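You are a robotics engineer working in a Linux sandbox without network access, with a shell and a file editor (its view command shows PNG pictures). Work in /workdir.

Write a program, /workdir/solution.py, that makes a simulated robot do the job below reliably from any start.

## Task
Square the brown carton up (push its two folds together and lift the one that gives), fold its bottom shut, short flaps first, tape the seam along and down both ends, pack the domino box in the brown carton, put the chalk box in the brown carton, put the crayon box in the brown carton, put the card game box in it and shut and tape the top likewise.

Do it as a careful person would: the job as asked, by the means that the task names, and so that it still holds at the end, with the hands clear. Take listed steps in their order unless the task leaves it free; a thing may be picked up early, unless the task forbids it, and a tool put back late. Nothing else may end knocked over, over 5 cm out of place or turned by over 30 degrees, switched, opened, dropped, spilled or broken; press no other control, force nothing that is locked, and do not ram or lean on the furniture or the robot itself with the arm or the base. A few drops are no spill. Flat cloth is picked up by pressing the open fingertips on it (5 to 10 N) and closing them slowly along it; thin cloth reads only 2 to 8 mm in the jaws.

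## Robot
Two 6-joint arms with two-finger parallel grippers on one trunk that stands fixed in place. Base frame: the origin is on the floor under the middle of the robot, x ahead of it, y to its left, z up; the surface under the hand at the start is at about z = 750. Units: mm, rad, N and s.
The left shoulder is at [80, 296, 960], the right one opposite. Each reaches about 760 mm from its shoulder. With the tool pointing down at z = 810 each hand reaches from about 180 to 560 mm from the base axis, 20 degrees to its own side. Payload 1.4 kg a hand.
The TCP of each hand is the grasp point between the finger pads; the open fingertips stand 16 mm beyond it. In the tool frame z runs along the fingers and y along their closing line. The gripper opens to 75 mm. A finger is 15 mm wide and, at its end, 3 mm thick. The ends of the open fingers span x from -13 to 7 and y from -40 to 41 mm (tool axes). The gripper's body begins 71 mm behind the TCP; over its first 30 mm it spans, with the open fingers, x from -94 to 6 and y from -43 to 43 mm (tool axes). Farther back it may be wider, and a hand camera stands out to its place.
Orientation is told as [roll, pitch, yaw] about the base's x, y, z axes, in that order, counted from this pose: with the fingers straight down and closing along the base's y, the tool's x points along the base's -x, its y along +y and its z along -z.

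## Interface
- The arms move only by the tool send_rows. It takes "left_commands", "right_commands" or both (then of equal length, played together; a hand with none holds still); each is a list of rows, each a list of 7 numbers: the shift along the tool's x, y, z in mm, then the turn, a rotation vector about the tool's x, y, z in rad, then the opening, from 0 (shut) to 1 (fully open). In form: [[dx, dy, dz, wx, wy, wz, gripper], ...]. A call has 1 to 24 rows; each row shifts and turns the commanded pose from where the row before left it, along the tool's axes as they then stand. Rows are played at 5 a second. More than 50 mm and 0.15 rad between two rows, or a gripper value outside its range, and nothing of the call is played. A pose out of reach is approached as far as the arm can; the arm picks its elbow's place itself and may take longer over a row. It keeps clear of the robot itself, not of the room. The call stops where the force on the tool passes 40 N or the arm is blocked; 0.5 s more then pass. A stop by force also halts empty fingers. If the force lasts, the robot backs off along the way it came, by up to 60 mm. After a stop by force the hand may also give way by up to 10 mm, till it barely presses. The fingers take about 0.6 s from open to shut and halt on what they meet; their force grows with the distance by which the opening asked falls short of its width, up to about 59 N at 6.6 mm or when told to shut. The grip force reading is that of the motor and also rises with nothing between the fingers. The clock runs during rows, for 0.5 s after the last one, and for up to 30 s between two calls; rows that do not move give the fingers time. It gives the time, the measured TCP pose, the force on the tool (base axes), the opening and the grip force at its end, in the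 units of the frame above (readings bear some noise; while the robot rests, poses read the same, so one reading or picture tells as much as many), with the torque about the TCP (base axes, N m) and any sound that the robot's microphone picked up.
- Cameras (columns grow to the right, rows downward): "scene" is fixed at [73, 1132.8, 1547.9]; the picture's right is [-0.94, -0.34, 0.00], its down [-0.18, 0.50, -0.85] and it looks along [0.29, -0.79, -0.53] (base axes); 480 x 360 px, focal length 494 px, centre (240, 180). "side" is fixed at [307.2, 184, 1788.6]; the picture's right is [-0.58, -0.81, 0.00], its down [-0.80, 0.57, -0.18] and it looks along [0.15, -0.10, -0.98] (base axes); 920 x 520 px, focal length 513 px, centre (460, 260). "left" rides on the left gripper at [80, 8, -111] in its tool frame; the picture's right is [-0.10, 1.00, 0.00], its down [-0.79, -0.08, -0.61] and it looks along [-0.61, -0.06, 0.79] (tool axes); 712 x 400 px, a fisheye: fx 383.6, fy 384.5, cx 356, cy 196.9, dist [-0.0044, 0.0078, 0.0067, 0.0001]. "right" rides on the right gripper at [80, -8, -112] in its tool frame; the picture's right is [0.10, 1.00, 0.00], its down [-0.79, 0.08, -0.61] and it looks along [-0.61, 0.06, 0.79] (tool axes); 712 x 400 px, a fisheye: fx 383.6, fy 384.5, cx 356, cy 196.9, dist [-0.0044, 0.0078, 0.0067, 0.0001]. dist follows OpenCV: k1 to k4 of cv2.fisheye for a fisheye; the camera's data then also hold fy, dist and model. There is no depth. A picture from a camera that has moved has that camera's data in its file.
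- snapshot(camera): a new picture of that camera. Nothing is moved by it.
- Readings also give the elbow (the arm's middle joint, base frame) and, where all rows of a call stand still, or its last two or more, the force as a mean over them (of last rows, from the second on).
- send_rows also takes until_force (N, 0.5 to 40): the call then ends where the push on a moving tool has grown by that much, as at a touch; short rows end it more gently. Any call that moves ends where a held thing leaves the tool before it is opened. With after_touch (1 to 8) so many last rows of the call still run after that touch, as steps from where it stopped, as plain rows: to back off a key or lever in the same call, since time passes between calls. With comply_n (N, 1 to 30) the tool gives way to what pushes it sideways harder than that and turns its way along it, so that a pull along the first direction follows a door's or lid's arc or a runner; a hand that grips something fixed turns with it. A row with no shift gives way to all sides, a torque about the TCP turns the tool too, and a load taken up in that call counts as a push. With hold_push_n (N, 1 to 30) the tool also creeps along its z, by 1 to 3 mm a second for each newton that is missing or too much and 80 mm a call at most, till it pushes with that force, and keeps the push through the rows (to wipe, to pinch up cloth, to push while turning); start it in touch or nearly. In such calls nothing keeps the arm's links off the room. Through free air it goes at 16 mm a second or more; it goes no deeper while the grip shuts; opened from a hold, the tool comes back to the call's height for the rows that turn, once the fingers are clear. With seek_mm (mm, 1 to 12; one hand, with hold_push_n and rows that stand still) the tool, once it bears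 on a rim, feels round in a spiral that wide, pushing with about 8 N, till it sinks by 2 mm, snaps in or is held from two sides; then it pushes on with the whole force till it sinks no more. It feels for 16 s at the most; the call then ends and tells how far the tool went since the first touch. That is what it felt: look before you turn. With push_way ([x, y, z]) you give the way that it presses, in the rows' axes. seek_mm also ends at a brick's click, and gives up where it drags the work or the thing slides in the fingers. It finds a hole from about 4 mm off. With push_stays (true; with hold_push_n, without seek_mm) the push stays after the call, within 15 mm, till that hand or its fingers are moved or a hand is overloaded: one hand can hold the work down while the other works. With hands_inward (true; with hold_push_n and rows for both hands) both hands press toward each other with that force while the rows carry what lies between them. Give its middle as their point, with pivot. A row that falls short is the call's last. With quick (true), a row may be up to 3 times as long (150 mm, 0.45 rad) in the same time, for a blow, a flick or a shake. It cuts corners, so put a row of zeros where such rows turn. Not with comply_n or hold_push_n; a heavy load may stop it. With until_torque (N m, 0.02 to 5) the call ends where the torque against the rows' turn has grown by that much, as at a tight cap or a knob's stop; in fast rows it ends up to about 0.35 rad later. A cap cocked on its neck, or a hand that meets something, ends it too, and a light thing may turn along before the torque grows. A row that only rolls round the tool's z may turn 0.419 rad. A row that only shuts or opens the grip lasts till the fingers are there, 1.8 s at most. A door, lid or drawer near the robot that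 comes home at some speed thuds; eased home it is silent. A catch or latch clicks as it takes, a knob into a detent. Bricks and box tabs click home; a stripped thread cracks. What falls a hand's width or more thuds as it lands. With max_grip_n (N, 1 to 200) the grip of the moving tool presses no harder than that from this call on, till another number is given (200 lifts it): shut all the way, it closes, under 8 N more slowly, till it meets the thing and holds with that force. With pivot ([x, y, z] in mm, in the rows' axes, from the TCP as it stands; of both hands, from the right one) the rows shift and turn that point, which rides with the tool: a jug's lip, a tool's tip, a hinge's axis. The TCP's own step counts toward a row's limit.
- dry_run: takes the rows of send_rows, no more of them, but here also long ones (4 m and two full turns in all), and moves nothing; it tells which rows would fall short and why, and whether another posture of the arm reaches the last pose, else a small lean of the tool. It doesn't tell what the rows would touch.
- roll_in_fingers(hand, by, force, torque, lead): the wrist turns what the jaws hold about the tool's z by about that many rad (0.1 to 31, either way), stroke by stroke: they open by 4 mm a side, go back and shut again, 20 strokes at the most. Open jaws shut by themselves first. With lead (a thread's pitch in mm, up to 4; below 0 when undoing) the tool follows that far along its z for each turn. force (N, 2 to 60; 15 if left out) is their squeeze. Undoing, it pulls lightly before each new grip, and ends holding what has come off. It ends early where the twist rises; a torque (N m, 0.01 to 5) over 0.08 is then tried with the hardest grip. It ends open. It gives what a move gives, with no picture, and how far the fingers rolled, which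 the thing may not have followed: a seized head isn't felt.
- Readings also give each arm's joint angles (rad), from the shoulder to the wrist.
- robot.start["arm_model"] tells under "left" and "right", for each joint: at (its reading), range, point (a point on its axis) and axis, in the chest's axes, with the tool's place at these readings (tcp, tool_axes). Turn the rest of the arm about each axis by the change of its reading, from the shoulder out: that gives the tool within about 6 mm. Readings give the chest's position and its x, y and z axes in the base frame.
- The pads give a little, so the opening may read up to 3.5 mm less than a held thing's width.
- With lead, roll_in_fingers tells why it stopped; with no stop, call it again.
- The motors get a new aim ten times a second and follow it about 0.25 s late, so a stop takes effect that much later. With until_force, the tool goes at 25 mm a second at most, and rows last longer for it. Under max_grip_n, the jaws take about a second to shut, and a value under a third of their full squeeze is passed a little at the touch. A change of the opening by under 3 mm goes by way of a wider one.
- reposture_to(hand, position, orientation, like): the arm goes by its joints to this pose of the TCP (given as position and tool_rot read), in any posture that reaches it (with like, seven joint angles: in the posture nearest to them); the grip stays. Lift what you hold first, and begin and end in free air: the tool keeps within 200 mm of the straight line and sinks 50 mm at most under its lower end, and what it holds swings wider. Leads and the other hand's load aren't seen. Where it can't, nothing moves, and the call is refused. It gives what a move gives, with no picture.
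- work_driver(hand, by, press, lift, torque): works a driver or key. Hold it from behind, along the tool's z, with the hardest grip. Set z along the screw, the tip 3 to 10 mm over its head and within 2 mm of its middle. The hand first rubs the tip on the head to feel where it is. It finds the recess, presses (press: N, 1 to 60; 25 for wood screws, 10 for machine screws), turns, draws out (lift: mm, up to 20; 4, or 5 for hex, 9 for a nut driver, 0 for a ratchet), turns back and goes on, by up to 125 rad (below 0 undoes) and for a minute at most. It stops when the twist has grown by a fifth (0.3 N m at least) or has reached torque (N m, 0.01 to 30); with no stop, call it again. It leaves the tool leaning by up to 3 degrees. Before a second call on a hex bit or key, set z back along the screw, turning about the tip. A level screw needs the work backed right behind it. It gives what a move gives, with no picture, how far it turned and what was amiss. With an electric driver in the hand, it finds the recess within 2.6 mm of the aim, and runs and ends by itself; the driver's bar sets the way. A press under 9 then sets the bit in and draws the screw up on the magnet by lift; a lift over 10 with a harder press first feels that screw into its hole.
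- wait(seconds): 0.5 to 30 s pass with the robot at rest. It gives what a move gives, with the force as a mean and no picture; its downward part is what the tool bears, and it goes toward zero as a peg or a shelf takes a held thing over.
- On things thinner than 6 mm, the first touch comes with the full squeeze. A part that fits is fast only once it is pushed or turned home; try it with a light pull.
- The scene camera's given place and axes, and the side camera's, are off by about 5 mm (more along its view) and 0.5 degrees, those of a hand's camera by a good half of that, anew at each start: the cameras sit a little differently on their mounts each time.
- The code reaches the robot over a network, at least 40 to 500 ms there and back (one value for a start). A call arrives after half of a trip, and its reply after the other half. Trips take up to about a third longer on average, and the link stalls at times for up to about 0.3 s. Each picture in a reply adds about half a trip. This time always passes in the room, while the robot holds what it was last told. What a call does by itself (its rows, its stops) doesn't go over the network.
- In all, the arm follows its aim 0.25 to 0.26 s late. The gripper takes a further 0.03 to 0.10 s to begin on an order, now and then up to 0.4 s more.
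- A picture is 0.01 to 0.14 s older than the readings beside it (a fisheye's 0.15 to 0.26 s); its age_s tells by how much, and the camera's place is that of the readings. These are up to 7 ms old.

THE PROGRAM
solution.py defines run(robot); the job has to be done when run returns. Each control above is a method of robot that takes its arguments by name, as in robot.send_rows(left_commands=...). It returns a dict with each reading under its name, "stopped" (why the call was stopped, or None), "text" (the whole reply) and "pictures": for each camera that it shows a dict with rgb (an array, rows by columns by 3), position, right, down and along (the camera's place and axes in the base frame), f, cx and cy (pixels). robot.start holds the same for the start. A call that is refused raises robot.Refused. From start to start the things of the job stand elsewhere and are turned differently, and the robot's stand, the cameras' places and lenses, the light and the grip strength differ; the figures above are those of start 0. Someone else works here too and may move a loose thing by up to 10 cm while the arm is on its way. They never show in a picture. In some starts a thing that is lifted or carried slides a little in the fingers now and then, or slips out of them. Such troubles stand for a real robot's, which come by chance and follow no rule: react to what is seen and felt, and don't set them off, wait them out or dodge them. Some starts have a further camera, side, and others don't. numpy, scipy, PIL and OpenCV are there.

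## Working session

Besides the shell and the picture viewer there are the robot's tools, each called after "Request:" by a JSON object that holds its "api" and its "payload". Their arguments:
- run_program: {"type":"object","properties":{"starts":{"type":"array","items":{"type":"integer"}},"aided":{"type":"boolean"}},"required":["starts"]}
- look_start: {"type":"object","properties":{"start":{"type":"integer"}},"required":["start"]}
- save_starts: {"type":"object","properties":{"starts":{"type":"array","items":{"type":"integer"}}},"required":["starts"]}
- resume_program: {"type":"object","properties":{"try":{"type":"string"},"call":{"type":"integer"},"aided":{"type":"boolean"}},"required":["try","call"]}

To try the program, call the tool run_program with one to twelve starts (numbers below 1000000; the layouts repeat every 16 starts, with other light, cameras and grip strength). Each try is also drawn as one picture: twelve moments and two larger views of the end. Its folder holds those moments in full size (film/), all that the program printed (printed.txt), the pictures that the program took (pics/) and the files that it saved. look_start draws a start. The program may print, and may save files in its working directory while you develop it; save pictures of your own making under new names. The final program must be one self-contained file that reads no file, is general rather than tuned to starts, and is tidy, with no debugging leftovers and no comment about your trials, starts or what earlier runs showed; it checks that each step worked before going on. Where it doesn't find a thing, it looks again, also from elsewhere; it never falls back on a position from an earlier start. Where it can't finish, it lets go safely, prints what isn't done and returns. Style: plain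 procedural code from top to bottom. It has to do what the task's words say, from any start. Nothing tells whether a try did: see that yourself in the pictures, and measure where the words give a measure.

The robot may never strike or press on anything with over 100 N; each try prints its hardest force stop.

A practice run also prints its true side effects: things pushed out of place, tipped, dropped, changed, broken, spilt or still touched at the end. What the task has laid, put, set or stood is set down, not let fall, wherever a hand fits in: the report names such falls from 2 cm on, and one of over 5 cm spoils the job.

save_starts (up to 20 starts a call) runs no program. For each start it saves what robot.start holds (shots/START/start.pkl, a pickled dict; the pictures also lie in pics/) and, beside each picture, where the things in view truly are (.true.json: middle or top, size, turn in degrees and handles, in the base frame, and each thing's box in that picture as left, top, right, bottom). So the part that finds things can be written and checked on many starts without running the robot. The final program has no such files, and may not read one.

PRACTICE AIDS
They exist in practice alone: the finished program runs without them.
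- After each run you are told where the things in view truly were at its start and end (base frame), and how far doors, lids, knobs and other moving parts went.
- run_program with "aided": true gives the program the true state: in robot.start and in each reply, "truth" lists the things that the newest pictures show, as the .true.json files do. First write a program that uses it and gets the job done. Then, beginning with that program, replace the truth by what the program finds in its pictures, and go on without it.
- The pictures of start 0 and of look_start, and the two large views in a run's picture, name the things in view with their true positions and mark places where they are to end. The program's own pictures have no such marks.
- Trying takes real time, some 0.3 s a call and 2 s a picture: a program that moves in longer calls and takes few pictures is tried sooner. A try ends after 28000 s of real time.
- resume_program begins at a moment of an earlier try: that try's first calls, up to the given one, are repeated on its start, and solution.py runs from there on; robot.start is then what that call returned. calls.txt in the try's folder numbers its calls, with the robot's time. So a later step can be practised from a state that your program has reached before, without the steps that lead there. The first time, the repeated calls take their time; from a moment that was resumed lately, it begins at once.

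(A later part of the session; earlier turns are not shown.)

```bash
cd /workdir; wc -l src/*.py; cat src/c_steps.py
```

```text
  482 src/a_motion.py
  604 src/b_vision.py
 1009 src/c_steps.py
 2095 total
# ---------------------------------------------------------------- setbacks

def back_off():
    """Take both hands up and away from the work, and put what they still hold back where they took it."""
    for hand in HANDS:
        if jaw_width(hand) < 12 or not len(arms['held'][hand]):
            arms['load'][hand], arms['held'][hand] = None, []
            with suppress(Stopped):
                set_jaws(hand, min(1., jaw_width(hand) / 75 + 0.25))
    for hand in HANDS:
        aim = arms['aim'][hand]
        if aim[0][2] < 1000:
            with suppress(Stopped):
                move(step=15, **{hand: [backed(aim, 25), hover(hand, backed(aim, 25), max(50., world['bulk'][3] + 30 - aim[0][2]))]})
        regain_pose(hand)
    if arms['load']['right']:
        put_gun_down()
    for hand in HANDS:
        if len(arms['held'][hand]):
            set_box_down(hand, arms['source'][hand])
    withdraw(*HANDS)


def attempt(step, *details):
    """Carry out a step; if it is cut short, get clear so that it can be tried again."""
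    try:
        step(*details)
    except Stopped:
        try:
            back_off()
        except Stopped:
            back_off()


# ---------------------------------------------------------------- loose boxes

def outline(centre, yaw, size, spacing=15.):
    xs = np.linspace(-size[0] / 2, size[0] / 2, int(size[0] / spacing) + 2)
    ys = np.linspace(-size[1] / 2, size[1] / 2, int(size[1] / spacing) + 2)
    return flat(centre) + np.array([(x, y, 0) for x in xs for y in ys]) @ about_z(yaw).T


def gap(points, area):
    """How far the nearest of the points lies outside a rectangle (centre, yaw, size)."""
    centre, yaw, size = area
    beyond = np.abs((points - centre) @ about_z(yaw))[..., :2] - np.array(size[:2]) / 2
    return (np.linalg.norm(np.maximum(beyond, 0), axis=-1) + np.minimum(beyond.max(axis=-1), 0)).min(axis=-1)


def on_board(points):
    centre, yaw = world['board']
    return (np.array(BOARD_SIZE) / 2 - np.abs((points - centre) @ about_z(yaw))[..., :2]).min(axis=(-1, -2))


def box_areas(but=None):
    return [(*world['boxes'][name], world['sizes'][name]) for name in world['boxes'] if name != but]


def gun_areas(hub, yaw):
    turn = about_z(yaw)
    return [(hub, yaw, (112, 112)), (hub + turn @ vec(80, -42, 0), yaw - 25, (95, 55)),
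            (hub + turn @ vec(-115, -25, 0), yaw, (135, 30))]


def work_areas():
    """Where the carton is tipped and turned, and the gap before it that is too narrow for a hand."""
    spot = world['spot']
    return [(spot, 90, (236, 268)), (spot, 122, (240, 180)), (spot, TAPING_HEADING, (240, 180)),
            (spot + vec(0, -235, 0), 0, (150, 70)), (vec(175, spot[1], 0), 0, (70, 260))]


def box_tool(yaw, pitch=0., tilt=0.):
    """Tool axes over a box, with the camera toward yaw and lowered by pitch."""
    return about_z(yaw) @ about_x(tilt) @ about_y(pitch) @ np.diag([1., -1., -1.])


def box_grip(name, centre, yaw, pitch, tilt, along):
    _, width, height = world['sizes'][name]
    return (flat(centre) + heading(yaw) * along + UP * (BOARD_TOP + max(height, 28) - 1),
            box_tool(yaw, pitch, tilt), min(1., (width + 26) / 75), ZERO)


def hand_room(aim, bulk, but):
    """Free room round a hand that is down on the board."""
    tips = aim[0] + block((-26, -aim[2] * 37.5 - 6, 0), (7, aim[2] * 37.5 + 6, 0)) @ aim[1].T
    hand = aim[0] + HAND_OUTLINE @ aim[1].T
    from_robot = min((distance_to_block(hand, *BEAM) - np.where(HAND_OUTLINE[:, 0] < -40, 34, 14)).min(),
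                     distance_to_block(tips, *BEAM).min() - 17,
                     *(np.linalg.norm((hand - base)[:, :2], axis=1).min() - 105 for base in ARM_BASE.values()))
    return min([gap(tips, area) for area in box_areas(but) + gun_areas(*world['gun'])]
               + [distance_to_block(hand, *obstacle).min() - 12 for obstacle in (bulk, left_fence())]
               + [from_robot - min(arms['caution'], 10)])


def choose_grip(name, centre, yaw, packing, hands, bulk):
    """The cost, hand and attitude (yaw, pitch, tilt) of the best grip on a box, or None."""
    along, wanted = grip_style(name, packing)
    choices = []
    for hand in hands:
        for way in (yaw, yaw + 180):
            for pitch, tilt in sorted(((pitch, tilt) for pitch in (-8, 0, 8, 14, 20) for tilt in (0, 6, -6, 12, -12)),
                                      key=lambda angles: abs(angles[0] - wanted) + 2 * abs(angles[1])):
                aim = box_grip(name, centre, way, pitch, tilt, along)
                if margin(hand, aim) > 0.12 and hand_room(aim, bulk, name) > 0:
                    cost = abs(pitch - wanted) + 2 * abs(tilt) + np.linalg.norm(flat(centre - ARM_BASE[hand])) / 10
                    choices.append((cost - 10 * min(margin(hand, aim), 0.4), hand, (way, pitch, tilt)))
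                    break
    return min(choices, default=None)


def grip_style(name, packing):
    """How far from its middle a box is held, and the hand's pitch.

    To be packed it is held by one end, so that the other hangs lower and is set down first.
    """
    return (BOXES[name][0] / 2 - 15, PACKING[name][1]) if packing else (0., 0)


def hover(hand, aim, height):
    return within_reach(hand, shifted(aim, UP * height))


def approach(hand, aim, height):
    make_way(hand, aim)
    swing(**{hand: hover(hand, aim, height + 30)})
    move(rest=1, **{hand: [hover(hand, aim, height)]})


def lift_away(hand):
    move(step=40, **{hand: [hover(hand, arms['aim'][hand], 80)]})


def box_stays(name, hand, slack):
    expected = world['boxes'][name][0]
    return see_box(name, hand) and np.linalg.norm(world['boxes'][name][0] - expected) < slack


def pushing_aims(name, way, travel, clearance):
    """A hand that can come down behind a box and push it, and its aims from and to; or None."""
    centre, yaw = world['boxes'][name]
    rear = (outline(ZERO, yaw, world['sizes'][name]) @ way).min()
    for turn, pitch, hand in product((0, 180, 90, -90, 30, -30, 150, -150, 60, -60, 120, -120), (12, -8), HANDS):
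        tool = box_tool(bearing(way) + turn, pitch)
        behind = centre + way * (rear - (block((-13, -13, 0), (7, 13, 0)) @ tool.T @ way).max()) + UP * (BOARD_TOP + 10)
        aims = [within_reach(hand, fingertip(behind + way * spot, tool, 0.25, edge=0)) for spot in (-clearance, travel)]
        if aims[0][1][2, 2] < -0.6 and all(margin(hand, aim) > 0.1 and hand_room(aim, world['bulk'], name) > 0 for aim in aims):
            return hand, *aims
    return None


def push_box(name, packing):
    """Push a box that cannot be gripped where it lies to a place where it can; gives the hand."""
    centre, yaw = world['boxes'][name]
    points = outline(centre, yaw, world['sizes'][name])
    others = box_areas(name) + gun_areas(*world['gun']) + [world['footprint']]
    choices = []
    for skew, travel in product(range(0, 360, 15), (30, 45, 60, 80, 110, 150)):
        shift = heading(yaw + skew) * travel
        room = min([gap(points + shift * share, area) for area in others for share in (0.5, 1)] + [on_board(points + shift) + 10])
        if room > 0:
            choices += [(travel + 2 * abs(wrapped(skew, 90)) - 5 * min(room, 15) - 6 * clearance, skew, travel, clearance)
                        for clearance in (15, 5, -10)]
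    for _, skew, travel, clearance in sorted(choices):
        way = heading(yaw + skew)
        plan = (choose_grip(name, centre + way * travel * 0.85, yaw, packing, HANDS, world['bulk'])
                and pushing_aims(name, way, travel, clearance))
        if plan:
            hand, start, end = plan
            approach(hand, (*start[:2], 1., ZERO), 80)
            if box_stays(name, hand, 12):
                above = hover(hand, shifted(start, world['boxes'][name][0] - centre), 45)
                move(**{hand: [above]})
                move(step=12, **{hand: [shifted(start, world['boxes'][name][0] - centre + flat(settle(hand, above)))]})
                move(step=12, rest=1, **{hand: [end]})
                world['boxes'][name] = centre + way * travel, yaw
            return hand
    raise Trouble(f'the {name} is out of reach')


def holds_box(name, hand):
    return -6 < jaw_width(hand) - world['sizes'][name][1] < 4


def grip_box(name, hand, attitude, along):
    """Come down on a box, looking on the way whether it still lies there, and lift it; gives whether that worked."""
    def grip():
        centre, yaw = world['boxes'][name]
        return box_grip(name, centre, attitude[0] + wrapped(yaw - attitude[0], 180), *attitude[1:], along)

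    approach(hand, grip(), 100)
    if not box_stays(name, hand, 30):
        return False
    for slack in (7, 7, 10):
        if margin(hand, grip()) < 0 or hand_room(grip(), world['bulk'], name) < -10:
            return False
        above, expected = hover(hand, grip(), 40), world['boxes'][name][0]
        move(**{hand: [above]})
        offset = flat(settle(hand, above))
        if not box_stays(name, hand, 25):
            return False
        if np.linalg.norm(world['boxes'][name][0] - expected) < slack:
            break
    else:
        return False
    aim = arms['source'][hand] = grip()
    move(step=15, rest=1, **{hand: [shifted(aim, offset)]})
    if (pose(hand)[0] - aim[0])[2] > 14:
        return False
    settle(hand, aim, 4.)
    set_jaws(hand, 0., BOX_GRIP)
    if not holds_box(name, hand):
        set_jaws(hand, aim[2])
        return False
    arms['held'][hand] = (box_corners(name, *world['boxes'][name]) - aim[0]) @ aim[1]
    move(step=20, **{hand: [hover(hand, (*aim[:2], 0., ZERO), 55)]})
    if not holds_box(name, hand):
        raise Stopped(f'the {name} has slipped')
    return True


def pick_box(name, packing, hands=HANDS):
    """Grip a box and lift it; gives the hand and its pitch."""
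    for _ in range(6):
        choice = (choose_grip(name, *world['boxes'][name], packing, hands, world['bulk'])
                  or choose_grip(name, *world['boxes'][name], packing, HANDS, world['bulk']))
        if choice is None:
            hand = push_box(name, packing)
        else:
            _, hand, attitude = choice
            if grip_box(name, hand, attitude, grip_style(name, packing)[0]):
                arms['caution'] = 0
                return hand, attitude[1]
        lift_away(hand)
        seen = see_box(name, hand)
        withdraw(hand)
        if not seen:
            find_box(name)
    raise Trouble(f'the {name} could not be gripped')


def set_box_down(hand, aim):
    holding = (*aim[:2], 0., ZERO)
    approach(hand, holding, 60)
    move(step=15, rest=1, **{hand: [shifted(holding, flat(settle(hand, hover(hand, holding, 60))) - UP * 2)]})
    arms['held'][hand] = []
    set_jaws(hand, aim[2])
    lift_away(hand)
    withdraw(hand)


def parking_place(name, hand, pitch, areas):
    """The cost, centre and yaw of a free place outside the areas from which a box can later be packed."""
    start = world['boxes'][name][0]
    hub, gun_yaw = world['gun']
    solid = box_areas(name) + gun_areas(hub, gun_yaw)
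    standing = world['spot'], 90, (LENGTH + 20, WIDTH + 20), BOARD_TOP + 175
    centres = outline(*world['board'], BOARD_SIZE, 15.)
    choices = []
    for yaw in range(0, 180, 15):
        points = centres[:, None] + outline(ZERO, yaw, world['sizes'][name], 25.)
        cost = (np.linalg.norm(centres - flat(start), axis=1) + 40 * np.maximum(0, 5 - on_board(points))
                - 40 * np.minimum(np.min([gap(points, area) for area in solid], axis=0), 20)
                - 20 * np.minimum(np.min([gap(points, area) for area in areas], axis=0), 15)
                - 3 * np.minimum(gap(points, (hub - heading(gun_yaw) * 50, gun_yaw, (220, 110))), 50))
        choices += [(cost[k], tuple(centres[k]), yaw) for k in range(len(centres))
                    if np.linalg.norm(flat(centres[k] - ARM_BASE[hand])) < 530]
    for cost, centre, yaw in sorted(choices)[:1500]:
        for way in (yaw, yaw - 180):
            aim = box_grip(name, vec(*centre), way, pitch, 0, 0)
            if margin(hand, aim) > 0.2 and hand_room(aim, world['bulk'], name) > 0 and choose_grip(
                    name, vec(*centre), way, True, HANDS, standing):
                return cost, vec(*centre), way
    return np.inf, start, world['boxes'][name][1]


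def move_box_clear(name, areas):
    hand = min(HANDS, key=lambda hand: parking_place(name, hand, 0, areas)[0])
    hand, pitch = pick_box(name, False, [hand])
    _, centre, yaw = parking_place(name, hand, pitch, areas)
    set_box_down(hand, box_grip(name, centre, yaw, pitch, 0, 0))


def clear_areas(areas, also_taken=()):
    """Move the boxes that lie in some areas out of them."""
    for name in BOXES:
        for slack in (0, 8, 16):
            if min(gap(outline(*world['boxes'][name], world['sizes'][name]), area) for area in areas) < -slack:
                attempt(move_box_clear, name, areas + list(also_taken))
                find_box(name)


# ---------------------------------------------------------------- squaring up

def flat_area(centre, yaw, room=0.):
    """The flat carton, from the middle of the long wall that it lies on."""
    return centre - heading(yaw + 90) * 70, yaw, (241 + 2 * room, 340 + 2 * room)


def fold_areas(centre, yaw):
    """Where the fingers come down beside the flat carton's two folds."""
    turn = about_z(yaw)
    return [(centre + turn @ vec(0, 130, 0), yaw, (70, 60)), (centre + turn @ vec(45, 190, 0), yaw, (110, 80)),
            (centre + turn @ vec(20, -262, 0), yaw, (90, 44))]


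def swept_areas(goal, goal_yaw):
    """Where the flat carton and the fingers pass on its way to a goal."""
    start, start_yaw, _ = world['tube']
    places = [(start + (goal - start) * share, start_yaw + (goal_yaw - start_yaw) * share) for share in (0, 0.5, 1)]
    return ([flat_area(*place, 12) for place in places[1:]]
            + [(centre + about_z(yaw) @ vec(8, side * 190 - 70, 0), yaw, (60, 44)) for centre, yaw in places for side in (1, -1)])


def squaring_place():
    """The nearest place on the board where both arms have room and can push hard on the folds."""
    centre, yaw, _ = world['tube']
    board = world['board'][0]
    nearest = max(385., board[0] - 75)
    goal = vec(np.clip(centre[0], nearest, nearest + 20), np.clip(centre[1], -25, min(105., board[1] + 85)), 0)
    return (centre, yaw) if np.linalg.norm(goal - centre) < 22 and abs(yaw) < 7 else (goal, 0.)


def at_folds(centre, yaw, out=0., up=2., push=0., press=0.):
    """Upright shut fingers of both hands at the flat carton's two folds."""
    across = heading(yaw + 90)
    return {hand: within_reach(hand, fingertip(flat(centre) + across * (SIDE[hand] * (173 + out) - 70) + UP * (BOARD_TOP + up),
                                               box_tool(yaw + 180), 0., -across * SIDE[hand] * push - UP * press), -across)
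            for hand in HANDS}


def hover_both(station, height):
    return {hand: hover(hand, aim, height) for hand, aim in station.items()}
< truncated lines 337-654 >
...25)], step=15)
    world['flaps'][level] = SPRUNG
    world['bulk'] = *world['carton'], (LENGTH, WIDTH), rim[2] + 50
    withdraw(*HANDS)


def repeat(step, level, miss, complaint):
    """Do a step on the standing carton until it is seen to miss its goal by little enough, 1 being the usual bound."""
    for bound in (1., 1.3, 1.7):
        attempt(step, level)
        see_carton(level)
        if miss() < bound:
            return
    raise Trouble(complaint)


def fold_flaps(level):
    repeat(fold_short_flaps, level, lambda: (90 - min(world['flaps'][level][1::2])) / 18, 'the short flaps do not stay folded')
    repeat(turn_for_taping, level, lambda: max(abs(world['carton'][1] - TAPING_HEADING) / 6,
                                               np.linalg.norm(world['carton'][0] - world['spot']) / 18), 'the carton does not turn')
    repeat(fold_long_flaps, level, lambda: (55 - min(world['flaps'][level][::2])) / 17, 'the long flaps do not stay folded')


# ---------------------------------------------------------------- tape gun

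def gun_grip(second):
    """The hand's place in the gun's axes: camera toward the handle's end, or, for taping, toward the roller."""
    if second:
        return GUN_HANDLE, axes(vec(sin(radians(15)), 0, -cos(radians(15))), vec(1, 0, 0))
    return GUN_HANDLE - vec(10, 0, 0), axes(vec(sin(radians(12)), 0, -cos(radians(12))), vec(-1, 0, 0))


def gun_aim(roller, gun, second=True, opening=0., force=ZERO):
    place, tool = gun_grip(second)
    return roller + gun @ place, gun @ tool, opening, force


def lying_gun_aim(hub, yaw, second, opening=0.):
    return gun_aim(flat(hub) + UP * GUN_LYING_Z - about_z(yaw) @ GUN_HUB, about_z(yaw), second, opening)


def roller_position():
    position, tool = pose('right')
    place, grip = gun_grip(True)
    return position - tool @ grip.T @ place


def holds_gun():
    return 15 < jaw_width('right') < 30


def bear_gun(second):
    place, tool = gun_grip(second)
    arms['load']['right'] = 3.7, tool.T @ (vec(-115, 55, 0) - place), tool.T @ -place
    arms['held']['right'] = (GUN_OUTLINE - place) @ tool


def gun_stays(slack):
    expected = world['gun'][0]
    return see_gun() and np.linalg.norm(world['gun'][0] - expected) < slack


def grip_gun(second):
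    """Look at the lying gun from above, grip its handle and lift it a little."""
    for _ in range(4):
        approach('right', lying_gun_aim(*world['gun'], False, 1.), 120)
        if gun_stays(30):
            aim = lying_gun_aim(*world['gun'], second, 0.75)
            swing(right=backed(aim, 90))
            move(right=[backed(aim, 45)])
            offset = flat(settle('right', backed(aim, 45)))
            if handle_stays():
                move(step=15, rest=2, right=[shifted(aim, offset - UP * 2)])
                set_jaws('right', 0., 200)
                if holds_gun():
                    world['gun home'] = world['gun home'] or world['gun']
                    bear_gun(second)
                    move(step=15, rest=1, right=[shifted(lying_gun_aim(*world['gun'], second), UP * 45)])
                    return
                set_jaws('right', 0.75)
            move(right=[backed(aim, 90)])
        lift_away('right')
        withdraw('right')
        find_gun()
    raise Trouble('the tape gun could not be gripped')


def lay_gun(hub, yaw, second):
    aim = lying_gun_aim(hub, yaw, second)
    move(step=20, turn=0.1, right=[shifted(aim, UP * 45)])
    move(step=8, rest=1, right=[shifted(aim, flat(settle('right', shifted(aim, UP * 45))))])
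    arms['load']['right'], arms['held']['right'] = None, []
    set_jaws('right', 0.)
    set_jaws('right', 0.75)
    move(right=[backed(arms['aim']['right'], 100)])
    world['gun'] = hub, yaw


def regrip_place():
    """A free place near the gun where it lies so turned that the hand can take it either way round."""
    hub, yaw = world['gun']
    taken = box_areas() + work_areas()
    choices = []
    for shift in outline(ZERO, 0, (200, 100), 20.):
        for turned in range(int(yaw), int(yaw) + 100, 5):
            if on_board((hub + shift)[None]) > 42 and min(
                    margin('right', lying_gun_aim(hub + shift, turned, second)) for second in (False, True)) > 0.2:
                points = np.vstack([outline(*area, 25.) for area in gun_areas(hub + shift, turned)])
                room = min(gap(points, area) for area in taken)
                choices.append((np.linalg.norm(shift) / 10 + (turned - yaw) / 3 - 2 * min(room, 25), tuple(hub + shift), turned))
    if not choices:
        raise Trouble('there is no place to turn the tape gun')
    _, place, turned = min(choices)
    return vec(*place), turned


def take_gun():
    """Take the gun as it is held for taping, after turning it on the board if the hand cannot get round it."""
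    for _ in range(3):
        if margin('right', lying_gun_aim(*world['gun'], True)) > 0.05:
            grip_gun(True)
            move(step=25, right=[shifted(arms['aim']['right'], UP * 90)])
            return
        grip_gun(False)
        lay_gun(*regrip_place(), False)
    raise Trouble('the tape gun could not be taken for taping')


def put_gun_down():
    swing(right=shifted(lying_gun_aim(*world['gun'], True), UP * 110))
    lay_gun(*world['gun'], True)
    lift_away('right')
    withdraw('right')


def carry_gun_home():
    grip_gun(False)
    lay_gun(*world['gun home'], False)
    lift_away('right')
    swing(right=watch_aim('right', world['gun home'][0]))


def put_gun_back():
    hub, yaw = world['gun home']
    for _ in range(3):
        attempt(carry_gun_home)
        find_gun()
        if np.linalg.norm(world['gun'][0] - hub) < 25 and abs(wrapped(world['gun'][1] - yaw)) < 15:
            return
    raise Trouble('the tape gun does not lie in its place')


# ---------------------------------------------------------------- taping

def seam_aim(level, spot, height, pitch, push=0., press=0., offset=ZERO):
    """The roller at a spot along the seam and a height over it, pushing along the seam and pressing down."""
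    rim, along, _ = carton_axes(level)
    c, s = cos(radians(pitch)), sin(radians(pitch))
    nose, back = -along * c - UP * s, UP * c - along * s
    return gun_aim(rim + along * spot + UP * (5.3 + height) + offset, np.column_stack([nose, back, np.cross(nose, back)]),
                   force=along * push - UP * press)


def astride_seam(level, up=0., force=ZERO):
    rim, along, _ = carton_axes(level)
    return fingertip(rim + along * 70 + UP * (5.2 + up), leaning(-along, 38), 0.9, force, 7.)


def beside_seam(level, up=0., force=ZERO):
    rim, along, across = carton_axes(level)
    return fingertip(rim + across * 53 + UP * (5.2 + up), leaning(about_z(-45) @ -along, 47) @ about_z(-50), 0., force, 7.)


def run_tape(level, aside):
    """Roll one strip up the far end, along the seam and down the near end, and cut it."""
    rim, along, across = carton_axes(level)
    firm, against = [astride_seam(level, 0, -UP * 17)], [astride_seam(level, 0, -UP * 18 - along * 4)]
    swing(left=astride_seam(level, 75))
    move(step=10, rest=1, left=[astride_seam(level, 30)] + firm, right=[seam_aim(level, -155, 40, 80)])
    error = roller_error(level)
    if abs(error) > 18:
        raise Stopped('the tape gun has slid in the fingers')
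    lane, lead = across * (aside - error) + UP * 2, ZERO

    def roll(step, *stations, **hold):
        nonlocal lead
        move(step=step, rest=1, right=[seam_aim(level, *station, offset=lane + lead) for station in stations], **hold)
        lead = across * np.clip((lead - 0.7 * (roller_position() - rim - lane)) @ across, -15, 15)

    roll(25, (-145, -52, 80))
    roll(10, (-122, -52, 80))
    roll(8, (-116, -52, 80, 6), left=against)
    lane = lane + along * np.clip((roller_position() - rim - lane) @ along + 115, -12, 12)
    roll(6, (-116, -25, 80, 6, -1))
    roll(6, (-116, 0, 80, 6, -1))
    roll(8, (-118, 4, 80, 1), (-120, 42, 78), left=firm)
    lane = lane - across * 3.5
    roll(8, (-106, 42, 76, 1))
    landing = -104 + max(0., -96 - (roller_position() - rim - lane) @ along)
    roll(6, (landing, 18, 76, 1))
    roll(6, (landing + 5, 12.5, 76, 1, 7))
    roll(6, (-68, 12.5, 76, 2, 7))
    firm, against = [beside_seam(level, 0, -UP * 15)], [beside_seam(level, 0, -UP * 18 + along * 4)]
    move(step=15, left=[astride_seam(level, 22)])
    move(step=15, rest=1, left=[beside_seam(level, 25)] + firm)
    for spot, pitch in ((-35, 66), (-5, 57), (15, 52), (38, 48), (60, 45)):
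        roll(8, (spot, 12.5, pitch, 2, 7))
    ahead = (roller_position() - rim - lane) @ along - 60
    roll(8, (87 - ahead, 12.5, 44, 2, 7))
    roll(8, (98, 18, 44), (130, 24, 44), (130, -8, 42))
    lead = lead + across * 4
    roll(6, (116, -8, 38, -7), left=against)
    roll(6, (116, -30, 38, -7, 1))
    roll(6, (116, -52, 38, -7, 1))
    roll(6, (116, -52, 52, -3))
    roll(10, (142, -50, 52), left=firm)
    roll(20, (138, 85, 56))
    move(step=20, left=[beside_seam(level, 20), backed(beside_seam(level, 20), 90)])
    move(right=[seam_aim(level, 0, 85, 62), seam_aim(level, -150, 85, 80)])
    withdraw('left')


def apply_tape(level, aside):
    take_gun()
    swing(right=seam_aim(level, -160, 75, 80))
    run_tape(level, aside)
    put_gun_down()


def is_taped(level):
    """Whether tape is seen along the seam and down both ends; the right hand goes to look at the far end."""
    views = see_taped_carton(level)
    rim, along, across = carton_axes(level)
    swing(right=within_reach('right', (rim - along * 190 - across * 120 + UP * 85, box_tool(bearing(-across) + 45), 1., ZERO)))
    views += look(('right',))
    withdraw('right')
    lanes = [rim + across * aside for aside in (-8, 0, 8)]
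    stretches = [[lane + along * spot + UP * 5 for lane in lanes for spot in range(-90, 91, 15)]]
    stretches += [[lane + along * end * (LENGTH / 2 + 1) - UP * depth for lane in lanes for depth in (8, 14, 20)] for end in (1, -1)]
    world['debug'] = [colour_share(views, 'tape', np.array(points)) for points in stretches]
    return min(colour_share(views, 'tape', np.array(points)) for points in stretches) > 0.5


def tape_seam(level):
    for aside in (0, 0, 5, -5, 0):
        attempt(apply_tape, level, aside)
        if is_taped(level):
            return
        world['flaps'][level] = SPRUNG
        see_carton(level)
        find_gun()
    raise Trouble('the tape does not lie as it should')


# ---------------------------------------------------------------- packing

def slot_aims(hand, slot, floor):
    """The way of a held box from above the open carton down to its slot, as deep as the hand's camera clears the flaps."""
    rim, along, across = carton_axes(UPRIGHT_Z)
    way = bearing(-across)

    def at(share, z, aside):
        tool = box_tool(way, 0, -12 * share * slot / 58)
        return within_reach(hand, (flat(rim) + along * slot * share - across * aside + UP * z, tool, 0., ZERO))

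    underside = arms['held'][hand][::2]
    centred = -underside[:, 0].mean()
    low = max(BOARD_TOP + 62, BOARD_TOP + 6 + floor - (underside @ at(1, 820, 40)[1][2]).min())
    return [at(0.2, z, centred) for z in (1012, 975, 935)] + [at(0.2, 888, 40), at(0.3, 852, 40), at(1, 846, 39), at(1, low, 39)]


def put_in_carton(name):
    slot = PACKING[name][0]
    floor = 2 + sum(world['sizes'][other][2] for other in BOXES if other not in world['boxes'] and PACKING[other][0] == slot)
    hand, _ = pick_box(name, True)
    lift_away(hand)
    aims = slot_aims(hand, slot, floor)
    make_way(hand, aims[0])
    swing(**{hand: aims[0]})
    offset = flat(settle(hand, aims[0]))
    move(step=15, **{hand: [shifted(aim, offset) for aim in aims[1:4]]})
    offset = flat(settle(hand, aims[3]))
    move(step=10, rest=1, **{hand: [shifted(aim, offset) for aim in aims[4:]]})
    offset = flat(settle(hand, aims[-1], 4.))
    opening = (world['sizes'][name][1] + 10) / 75
    arms['held'][hand] = []
    set_jaws(hand, opening)
    move(step=20, **{hand: [(*shifted(aim, offset)[:2], opening, ZERO) for aim in aims[-2::-1]]})


def is_packed(name):
    """Whether a box is seen in the carton by the nearer hand's camera, from one side or else from another."""
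    rim, _, across = carton_axes(UPRIGHT_Z)
    hand = min(HANDS, key=lambda hand: np.linalg.norm(arms['aim'][hand][0] - rim))
    inside = outline(*world['carton'], (LENGTH - 20, WIDTH - 20), 8.) + UP * (BOARD_TOP + 35)
    for facing, pitch in ((bearing(-across), -30), (60 * SIDE[hand], -15)):
        aim = within_reach(hand, (flat(rim) + heading(facing) * 20 + UP * 1012, box_tool(facing, pitch), 1., ZERO))
        make_way(hand, aim)
        swing(**{hand: aim})
        share = colour_share(look((hand, 'side')), name, inside)
        if share > 0.025:
            break
    withdraw(hand)
    world['debug'] = share
    return share > 0.025


def pack_box(name):
    for _ in range(4):
        attempt(put_in_carton, name)
        packed = is_packed(name)
        see_carton(UPRIGHT_Z)
        if packed:
            del world['boxes'][name]
            return
        find_box(name)
    raise Trouble(f'the {name} does not get into the carton')


# ---------------------------------------------------------------- the job

def prepare():
    survey()
    board = world['board'][0]
    world['spot'] = vec(max(405., board[0] - 95), min(15., board[1] + 85), 0)


def begin(robot):
    world.update({'board': None, 'spot': vec(405, 0, 0), 'boxes': {}, 'sizes': dict(BOXES), 'gun home': None,
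                  'tube': None, 'carton': None, 'bulk': NOTHING, 'shape': NO_SHAPE,
                  'flaps': {BOTTOM_UP_Z: [0.] * 4, UPRIGHT_Z: [0.] * 4}, 'faults': {camera: np.zeros(12) for camera in CAMERAS}})
    arms.update(robot=robot, reply=robot.start, cameras=list(robot.start['pictures']), astray=set(), caution=0, sent={}, aim={}, source={},
                load={hand: None for hand in HANDS}, held={hand: [] for hand in HANDS})
    for hand in HANDS:
        accept_pose(hand, min(1., jaw_width(hand) / 75))


JOB = [('find the things', prepare),
       ('square the carton up', square_up),
       ('stand it bottom up', stand_bottom_up),
       ('fold the bottom shut', partial(fold_flaps, BOTTOM_UP_Z)),
       ('tape the bottom', partial(tape_seam, BOTTOM_UP_Z)),
       ('turn the carton upright', turn_upright),
       *[(f'pack the {name}', partial(pack_box, name)) for name in BOXES],
       ('fold the top shut', partial(fold_flaps, UPRIGHT_Z)),
       ('tape the top', partial(tape_seam, UPRIGHT_Z)),
       ('put the tape gun back', put_gun_back)]


def run(robot):
    begin(robot)
    for number, (_, step) in enumerate(JOB):
        try:
            step()
        except (Trouble, robot.Refused) as trouble:
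            with suppress(Trouble, robot.Refused):
                back_off()
            print(f'Gave up ({trouble}). Not done:', '; '.join(words for words, _ in JOB[number:]))
            return
    print('All steps are done.')
```

```bash
cd /workdir; sed -n 335,660p src/c_steps.py
```

```text
def slide_flat_carton(goal, goal_yaw):
    """Take the flat carton lightly between its folds and draw it over the board."""
    centre, yaw, _ = world['tube']
    swing(**hover_both(at_folds(centre, yaw, 18), 110))
    move_both([at_folds(centre, yaw, 18, 50)], step=25)
    if not tube_stays():
        raise Stopped('the carton has been moved')
    move_both([at_folds(centre, yaw, 18, 17)], step=25)
    move_both([at_folds(centre, yaw, 18, -4)], step=3.5)
    move_both([at_folds(centre, yaw, push=3, press=1.5), at_folds(centre, yaw, push=7, press=1)], step=6, rest=1)
    move_both([at_folds(centre + (goal - centre) * share, yaw + (goal_yaw - yaw) * share, up=5, push=7)
               for share in np.linspace(0, 1, 5)], step=10, rest=2)
    move_both([at_folds(goal, goal_yaw, up=4), at_folds(goal, goal_yaw, 14, 10)], step=12)
    move_both([hover_both(at_folds(goal, goal_yaw, 18), 90)])
    world['tube'] = goal, goal_yaw, 0.
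    withdraw(*HANDS)


def corner_offset(angle):
    """From the right-hand fold on the board to the corner that rises, in the lying carton's axes."""
    return vec(0, -140 * cos(radians(angle)), 140 * sin(radians(angle)))


def at_left_fold(turn, point, force=ZERO, lean=48.):
    tool = turn @ about_x(-lean) @ np.diag([-1., 1., -1.])
    return within_reach('left', fingertip(point, tool, 0., turn @ force), -turn[:, 1])


def at_right_fold(turn, point, force=ZERO, risen=0.):
    tool = turn @ axes(vec(0.05 + 0.35 * risen, 0.09, -1), vec(-1, 0, 0))
    return within_reach('right', fingertip(point, tool, 0., turn @ force), -turn[:, 1])


def left_fold():
    centre, yaw, _ = world['tube']
    return about_z(yaw), flat(centre) + UP * BOARD_TOP + heading(yaw + 90) * 100


def felt(hand, point, way):
    """The point, moved along a way to where the hand's fingers are."""
    return point + way * ((tip_position(hand) - point) @ way)


def open_tube(lean):
    """Push the two folds together and lift the right one, which gives, until the walls stand."""
    turn, fold = left_fold()
    across = turn[:, 1]

    def left(point, force=ZERO):
        return at_left_fold(turn, point, force, lean)

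    def lower_to(height):
        move(step=25, left=[left(fold + across * 18 + UP * height)], right=[at_right_fold(turn, corner - across * 18 + UP * height)])

    corner = fold + turn @ (corner_offset(world['tube'][2]) - vec(0, 200, 0)) * vec(1, 1, 0)
    swing(left=left(fold + across * 18 + UP * 110), right=at_right_fold(turn, corner - across * 18 + UP * 110))
    lower_to(50)
    if not tube_stays():
        raise Stopped('the carton has been moved')
    lower_to(17)
    move(step=3.5, left=[left(fold + across * 18 - UP * 5)], right=[at_right_fold(turn, corner - across * 18 - UP * 4)])
    move(step=6, rest=1, left=[left(fold + UP * 2, vec(0, -4, -2.5))], right=[at_right_fold(turn, corner + UP * 2, vec(0, 4, -1.5))])
    fold, corner = felt('left', fold, across), felt('right', corner, across)
    if abs((fold - corner) @ across - 342) > 16:
        raise Stopped('the folds are not between the hands')

    def raise_corner(stations, step):
        lefts, rights = [], []
        for angle, push in stations:
            way = unit(vec(0, 200, 0) - corner_offset(angle))
            lefts.append(left(fold + UP * 2, vec(0, -push * way[1], -2)))
            rights.append(at_right_fold(turn, corner + across * 140 + turn @ corner_offset(angle) + UP * (3 - angle / 8),
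                                        way * push, min(1., angle / 70)))
        move(step=step, rest=1, left=lefts, right=rights)

    raise_corner(((0, 12),), 14)
    hard = min(33., hardest_push('right', across))
    raise_corner(((4, 22), (5, hard), (5, hard), (7, hard), (9, hard), (9, hard), (15, 24), (22, 17), (30, 12), (42, 9)), 15)
    if np.linalg.norm(tip_position('left') - tip_position('right')) > 331:
        raise_corner(((22, 12), (3, 8)), 14)
        lower_to(5)
        raise Stopped('the fold does not give')
    raise_corner(((60, 6), (78, 5), (95, 4.5)), 14)
    fold = felt('left', fold, across)
    move(step=16, rest=1, left=[left(fold + UP * 2, vec(0, 0, -2))],
         right=[at_right_fold(turn, fold + turn @ corner_offset(angle) - UP * 8 - across * (200 + back), ZERO, 1.)
                for angle, back in ((70, 0), (50, 5), (35, 15), (20, 30))])
    move(left=[left(fold + across * 20 + UP * 40), left(fold + across * 45 + UP * 90)], right=[hover('right', arms['aim']['right'], 70)])
    note_carton(LYING, [*(fold - across * 100)[:2], world['tube'][1], 50.])
    withdraw(*HANDS)


def set_creases(most):
    """Fold the walls well past square, so that they stay square when they spring back."""
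    turn, fold = left_fold()
    across, sprung = turn[:, 1], world['tube'][2]
    tool = turn @ axes(vec(0.25, 0.58, -1), vec(-1, 0, 0))

    def hook(angle, force=ZERO, up=0., back=0.):
        lead = fold + turn @ corner_offset(angle) + UP * (7 + up) + across * (36 - 200 - back)
        return within_reach('right', fingertip(lead - tool[:, 1] * 21.5, tool, 40 / 75, turn @ force), -tool[:, 1])

    def prop(out, up, force=ZERO):
        return at_left_fold(turn, fold + across * out + UP * up, force, 40.)

    swing(left=prop(45, 100), right=hook(sprung, up=65, back=15))
    move(left=[prop(20, 50), prop(14, 17)], right=[hook(sprung, up=45, back=15), hook(sprung, up=25, back=15)])
    move(step=4, left=[prop(10, -3)], right=[hook(sprung, up=3, back=15)])
    move(step=12, rest=1, left=[prop(2, 2, vec(0, 0, -2))], right=[hook(sprung, up=3)])
    move(step=12, rest=1, left=[prop(0, 2, vec(0, -3, -2))],
         right=[hook(angle, vec(0, 2, 0), 2) for angle in np.arange(sprung + 12, 75, 15)]
         + [hook(max(80, sprung), vec(0, 3, -1)), hook(95, vec(0, 3, -6))])
    fold = felt('left', fold, across) - across * 2
    move(step=20, rest=1, left=[prop(90, 75)], right=[hook(95, vec(0, 2, -6))])
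    move(step=12, rest=1, right=[hook(angle, vec(0, 1.5, -6)) for angle in np.linspace(100, most, 4)])
    dwell(CREASE_TIME)
    move(step=12, rest=1, right=[hook(angle, -UP * push) for angle, push in ((120, 5), (112, 4), (95, 3))]
         + [hook(85, up=8, back=12), hook(75, up=30, back=25)])
    move(right=[hover('right', arms['aim']['right'], 50)])
    note_carton(LYING, [*(fold - across * 100)[:2], world['tube'][1], 85.])
    withdraw(*HANDS)


def place_flat_carton():
    """Make room for the work and bring the flat carton to where it can be squared."""
    for _ in range(3):
        centre, yaw, _ = world['tube']
        goal, goal_yaw = squaring_place()
        swept = swept_areas(goal, goal_yaw) if goal is not centre else []
        clear_areas(work_areas() + fold_areas(goal, goal_yaw) + swept, [flat_area(centre, yaw)])
        if not swept:
            break
        attempt(slide_flat_carton, goal, goal_yaw)
        see_carton(LYING)


def square_up():
    leans, overs = [48, 48, 53, 44, 50, 46], [135, 142, 146]
    while world['tube'][2] < (80 if len(overs) > 1 else 74):
        if not leans or not overs:
            raise Trouble('the carton does not stay square')
        if world['tube'][2] < 15:
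            place_flat_carton()
            attempt(open_tube, leans.pop(0))
        else:
            attempt(set_creases, overs.pop(0))
        see_carton(LYING)


# ---------------------------------------------------------------- turning the carton over

def pointing_in(hand):
    """Tool axes of a hand that points at the carton from its own side."""
    return leaning(heading(-92 * SIDE[hand]), 60) @ about_z(-60 * SIDE[hand])


def clamp_aim(hand, centre, turn, force=0., out=0.):
    """A hand on its short wall: the right on two fingers that turn with the carton, the left on one point."""
    outward = turn[:, 1] * SIDE[hand]
    point = centre + outward * (LENGTH / 2 + 1 + out)
    if hand == 'left':
        return fingertip(point, pointing_in(hand), 0., -outward * force)
    forward = turn @ about_y(32)[:, 0]
    tool = axes(forward * sin(radians(32)) - outward * cos(radians(32)), -forward - outward)
    return fingertip(point, tool, 62 / 75, -outward * force, 4.)


def tip_over(centre, way, low, high):
    """Clamp the carton between its short walls, lift it, tip it a quarter forward and set it down.

    low and high are its extent from the centre: (ahead, up).
    """
    rise = max(0., BOARD_TOP + 88 - centre[2])
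    centre, goal, yaw = centre + UP * rise, world['spot'] + vec(rise, 0, 0), way - 90
    corners = block((low[0], -LENGTH / 2, low[1] - rise), (high[0], LENGTH / 2, high[1] - rise))

    def clamps(middle, turn, force=0., out=0.):
        return {hand: clamp_aim(hand, middle, turn, force, out) for hand in HANDS}

    while abs(yaw) > 4 and margin('right', clamps(centre, about_z(yaw), out=38)['right']) < 0.08:
        yaw *= 0.8
    turn = about_z(yaw)
    swing(**hover_both(clamps(centre, turn, out=38), 50))
    move_both([clamps(centre, turn, out=20)])
    move_both([clamps(centre, turn, 1.), clamps(centre, turn, CLAMP_FORCE)], step=6, rest=1)
    stations = []
    for share in np.linspace(0, 1, 11):
        turn = about_z(yaw * (1 - share) ** 2) @ about_y(90 * share)
        middle = flat(centre + (goal - centre) * share) + UP * (BOARD_TOP + 26 - (corners @ turn[2]).min())
        stations.append(clamps(middle, turn, CLAMP_FORCE))
    move_both(stations, step=22, rest=1)
    middle = middle - UP * 28
    move_both([clamps(middle, turn, CLAMP_FORCE), clamps(middle, turn, 1.)], step=6, rest=1)
    move_both([hover_both(clamps(middle, turn, out=15), 8), hover_both(clamps(middle, turn, out=35), 45)], step=12)
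    world['carton'] = world['spot'], 90.
    world['bulk'] = world['spot'] + vec(high[1] + low[1], 0, 0) / 2, 0, (high[1] - low[1], LENGTH), BOARD_TOP + high[0] - low[0]
    withdraw(*HANDS)


def stand_bottom_up():
    for _ in range(3):
        centre, yaw, angle = world['tube']
        attempt(tip_over, centre + UP * (BOARD_TOP + 2) + about_z(yaw) @ corner_offset(angle) / 2, yaw + 90, (-121, -72), (121, 72))
        see_carton(BOTTOM_UP_Z, LYING)
        if world['posture'] == BOTTOM_UP_Z:
            return
        square_up()
    raise Trouble('the carton does not stand')


def turn_crosswise(level):
    """Push at two opposite corners until the short walls face the arms again."""
    centre, start = world['carton']

    def corners(share, out=0., up=0.):
        way = start + (90 - start) * share
        middle = centre + (world['spot'] - centre) * share + UP * (level + up)
        return {hand: fingertip(middle + SIDE[hand] * (heading(way) * (LENGTH / 2 + 1 + out) + heading(way - 90) * 48 * np.sign(start - 90)),
                                pointing_in(hand)) for hand in HANDS}

    swing(**corners(0, 45, 60))
    move_both([corners(0, 25)])
    move_both([corners(share) for share in np.linspace(0, 1, 7)], step=10, rest=1)
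    move_both([corners(1, 20), corners(1, 35, 60)], step=20)
    world['carton'] = world['spot'], 90.
    world['bulk'] = *world['carton'], (LENGTH, WIDTH), level + 53
    withdraw(*HANDS)


def turn_upright():
    repeat(turn_crosswise, BOTTOM_UP_Z, lambda: abs(world['carton'][1] - 90) / 12, 'the carton does not turn')
    for _ in range(5):
        centre, way = world['carton']
        if world['posture'] == BOTTOM_UP_Z:
            attempt(tip_over, centre + UP * BOTTOM_UP_Z, way, (-73, -121), (73, 53))
            see_carton(ON_SIDE, BOTTOM_UP_Z)
        else:
            attempt(tip_over, centre - heading(way - 90) * 22 + UP * (BOARD_TOP + 73), way, (-99, -73), (75, 73))
            see_carton(UPRIGHT_Z, ON_SIDE)
        if world['posture'] == UPRIGHT_Z:
            return
    raise Trouble('the carton does not stand upright')


# ---------------------------------------------------------------- flaps

def carton_axes(level):
    """The middle of the upper rim, the way along the seam toward the near end, and the way across it."""
    centre, way = world['carton']
    return flat(centre) + UP * (level + HEIGHT / 2), heading(way), heading(way - 90)


def on_flap(hinge, inward, angle, tool, force=0., off=0.):
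    """Shut fingers on the outside of a flap that is folded in by an angle."""
    c, s = cos(radians(angle)), sin(radians(angle))
    normal = UP * s - inward * c
    return fingertip(hinge + (UP * c + inward * s) * 55 + normal * (2 + off), tool, 0., -normal * force,
                     np.interp(angle, [30, 80], [-10, 4]))


def fold_short_flaps(level):
    """Fold both in against each other and hold them well past level, so that they stay down."""
    rim, along, _ = carton_axes(level)
    pointing = {'left': heading(180 + max(90., bearing(along))), 'right': heading(min(90., bearing(along)))}

    def press(angle, force=0., off=0.):
        lean = np.interp(angle, [0, 45, 90, 125], [55, 45, 33, 28])
        return {hand: on_flap(rim + along * SIDE[hand] * LENGTH / 2, -along * SIDE[hand], angle,
                              leaning(pointing[hand], lean), force, off) for hand in HANDS}

    swing(**{hand: hover(hand, aim, 45) for hand, aim in press(0, off=45).items()})
    move_both([press(0, off=30)])
    move_both([press(0, off=5), press(20, 2), press(45, 4)], step=12, rest=1)
    move_both([press(70, 5), press(90, 5), press(110, 5), press(125, 4), press(136, 4)], step=12, rest=1)
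    dwell(CREASE_TIME)
    move_both([press(110), press(90), press(70), press(45, off=5), press(20, off=40)], step=18)
    world['flaps'][level] = [0., 87., 0., 87.]
    withdraw(*HANDS)


def turn_for_taping(level):
    """Take the carton by a standing long flap and swing it round so that the gun can run along its seam."""
    def grip(centre, way, up, opening):
        point = flat(centre) + UP * (level + HEIGHT / 2 + 48 + up) + heading(way - 90) * WIDTH / 2 + heading(way) * 30
        return within_reach('left', (point, leaning(-heading(way), 45), opening, ZERO), -heading(way))

    centre, way = world['carton']
    goal = world['spot']
    swing(left=grip(centre, way, 65, 0.8))
    move(step=20, rest=1, left=[grip(centre, way, 0, 0.8)])
    set_jaws('left', 0., 200)
    move(step=15, turn=0.1, rest=2, left=[grip(centre + (goal - centre) * k, way + (TAPING_HEADING - way) * k, 3 * (k < 1), 0.)
                                          for k in np.linspace(0, 1, 9)])
    set_jaws('left', 0.6)
    move(left=[grip(goal, TAPING_HEADING, 75, 0.6)])
    world['carton'] = goal, TAPING_HEADING
    world['bulk'] = *world['carton'], (LENGTH, WIDTH), level + 121
    withdraw('left')


def fold_long_flaps(level):
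    """Fold both shut and hold them a while; they spring back about halfway."""
    rim, _, across = carton_axes(level)
    pointing = {'left': heading(265), 'right': across}

    def press(angle, force=0., off=0.):
        lean = np.interp(angle, [0, 90], [54, 50])
        return {hand: on_flap(rim + UP * 3.5 + across * SIDE[hand] * WIDTH / 2, -across * SIDE[hand], angle,
                              leaning(pointing[hand], lean), force, off) for hand in HANDS}

    swing(**{hand: hover(hand, aim, 50) for hand, aim in press(0, off=50).items()})
    move_both([press(0, off=30)])
    for angle, force in ((5, 2), (20, 6), (35, 8), (50, 9), (65, 10), (80, 10), (92, 11)):
        move_both([press(angle, force)], step=10, rest=1)
    dwell(CREASE_TIME)
    move_both([press(70, 2), press(50, off=5), press(35, off=25)], step=15)
    world['flaps'][level] = SPRUNG
    world['bulk'] = *world['carton'], (LENGTH, WIDTH), rim[2] + 50
    withdraw(*HANDS)


def repeat(step, level, miss, complaint):
    """Do a step on the standing carton until it is seen to miss its goal by little enough, 1 being the usual bound."""
    for bound in (1., 1.3, 1.7):
        attempt(step, level)
        see_carton(level)
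```

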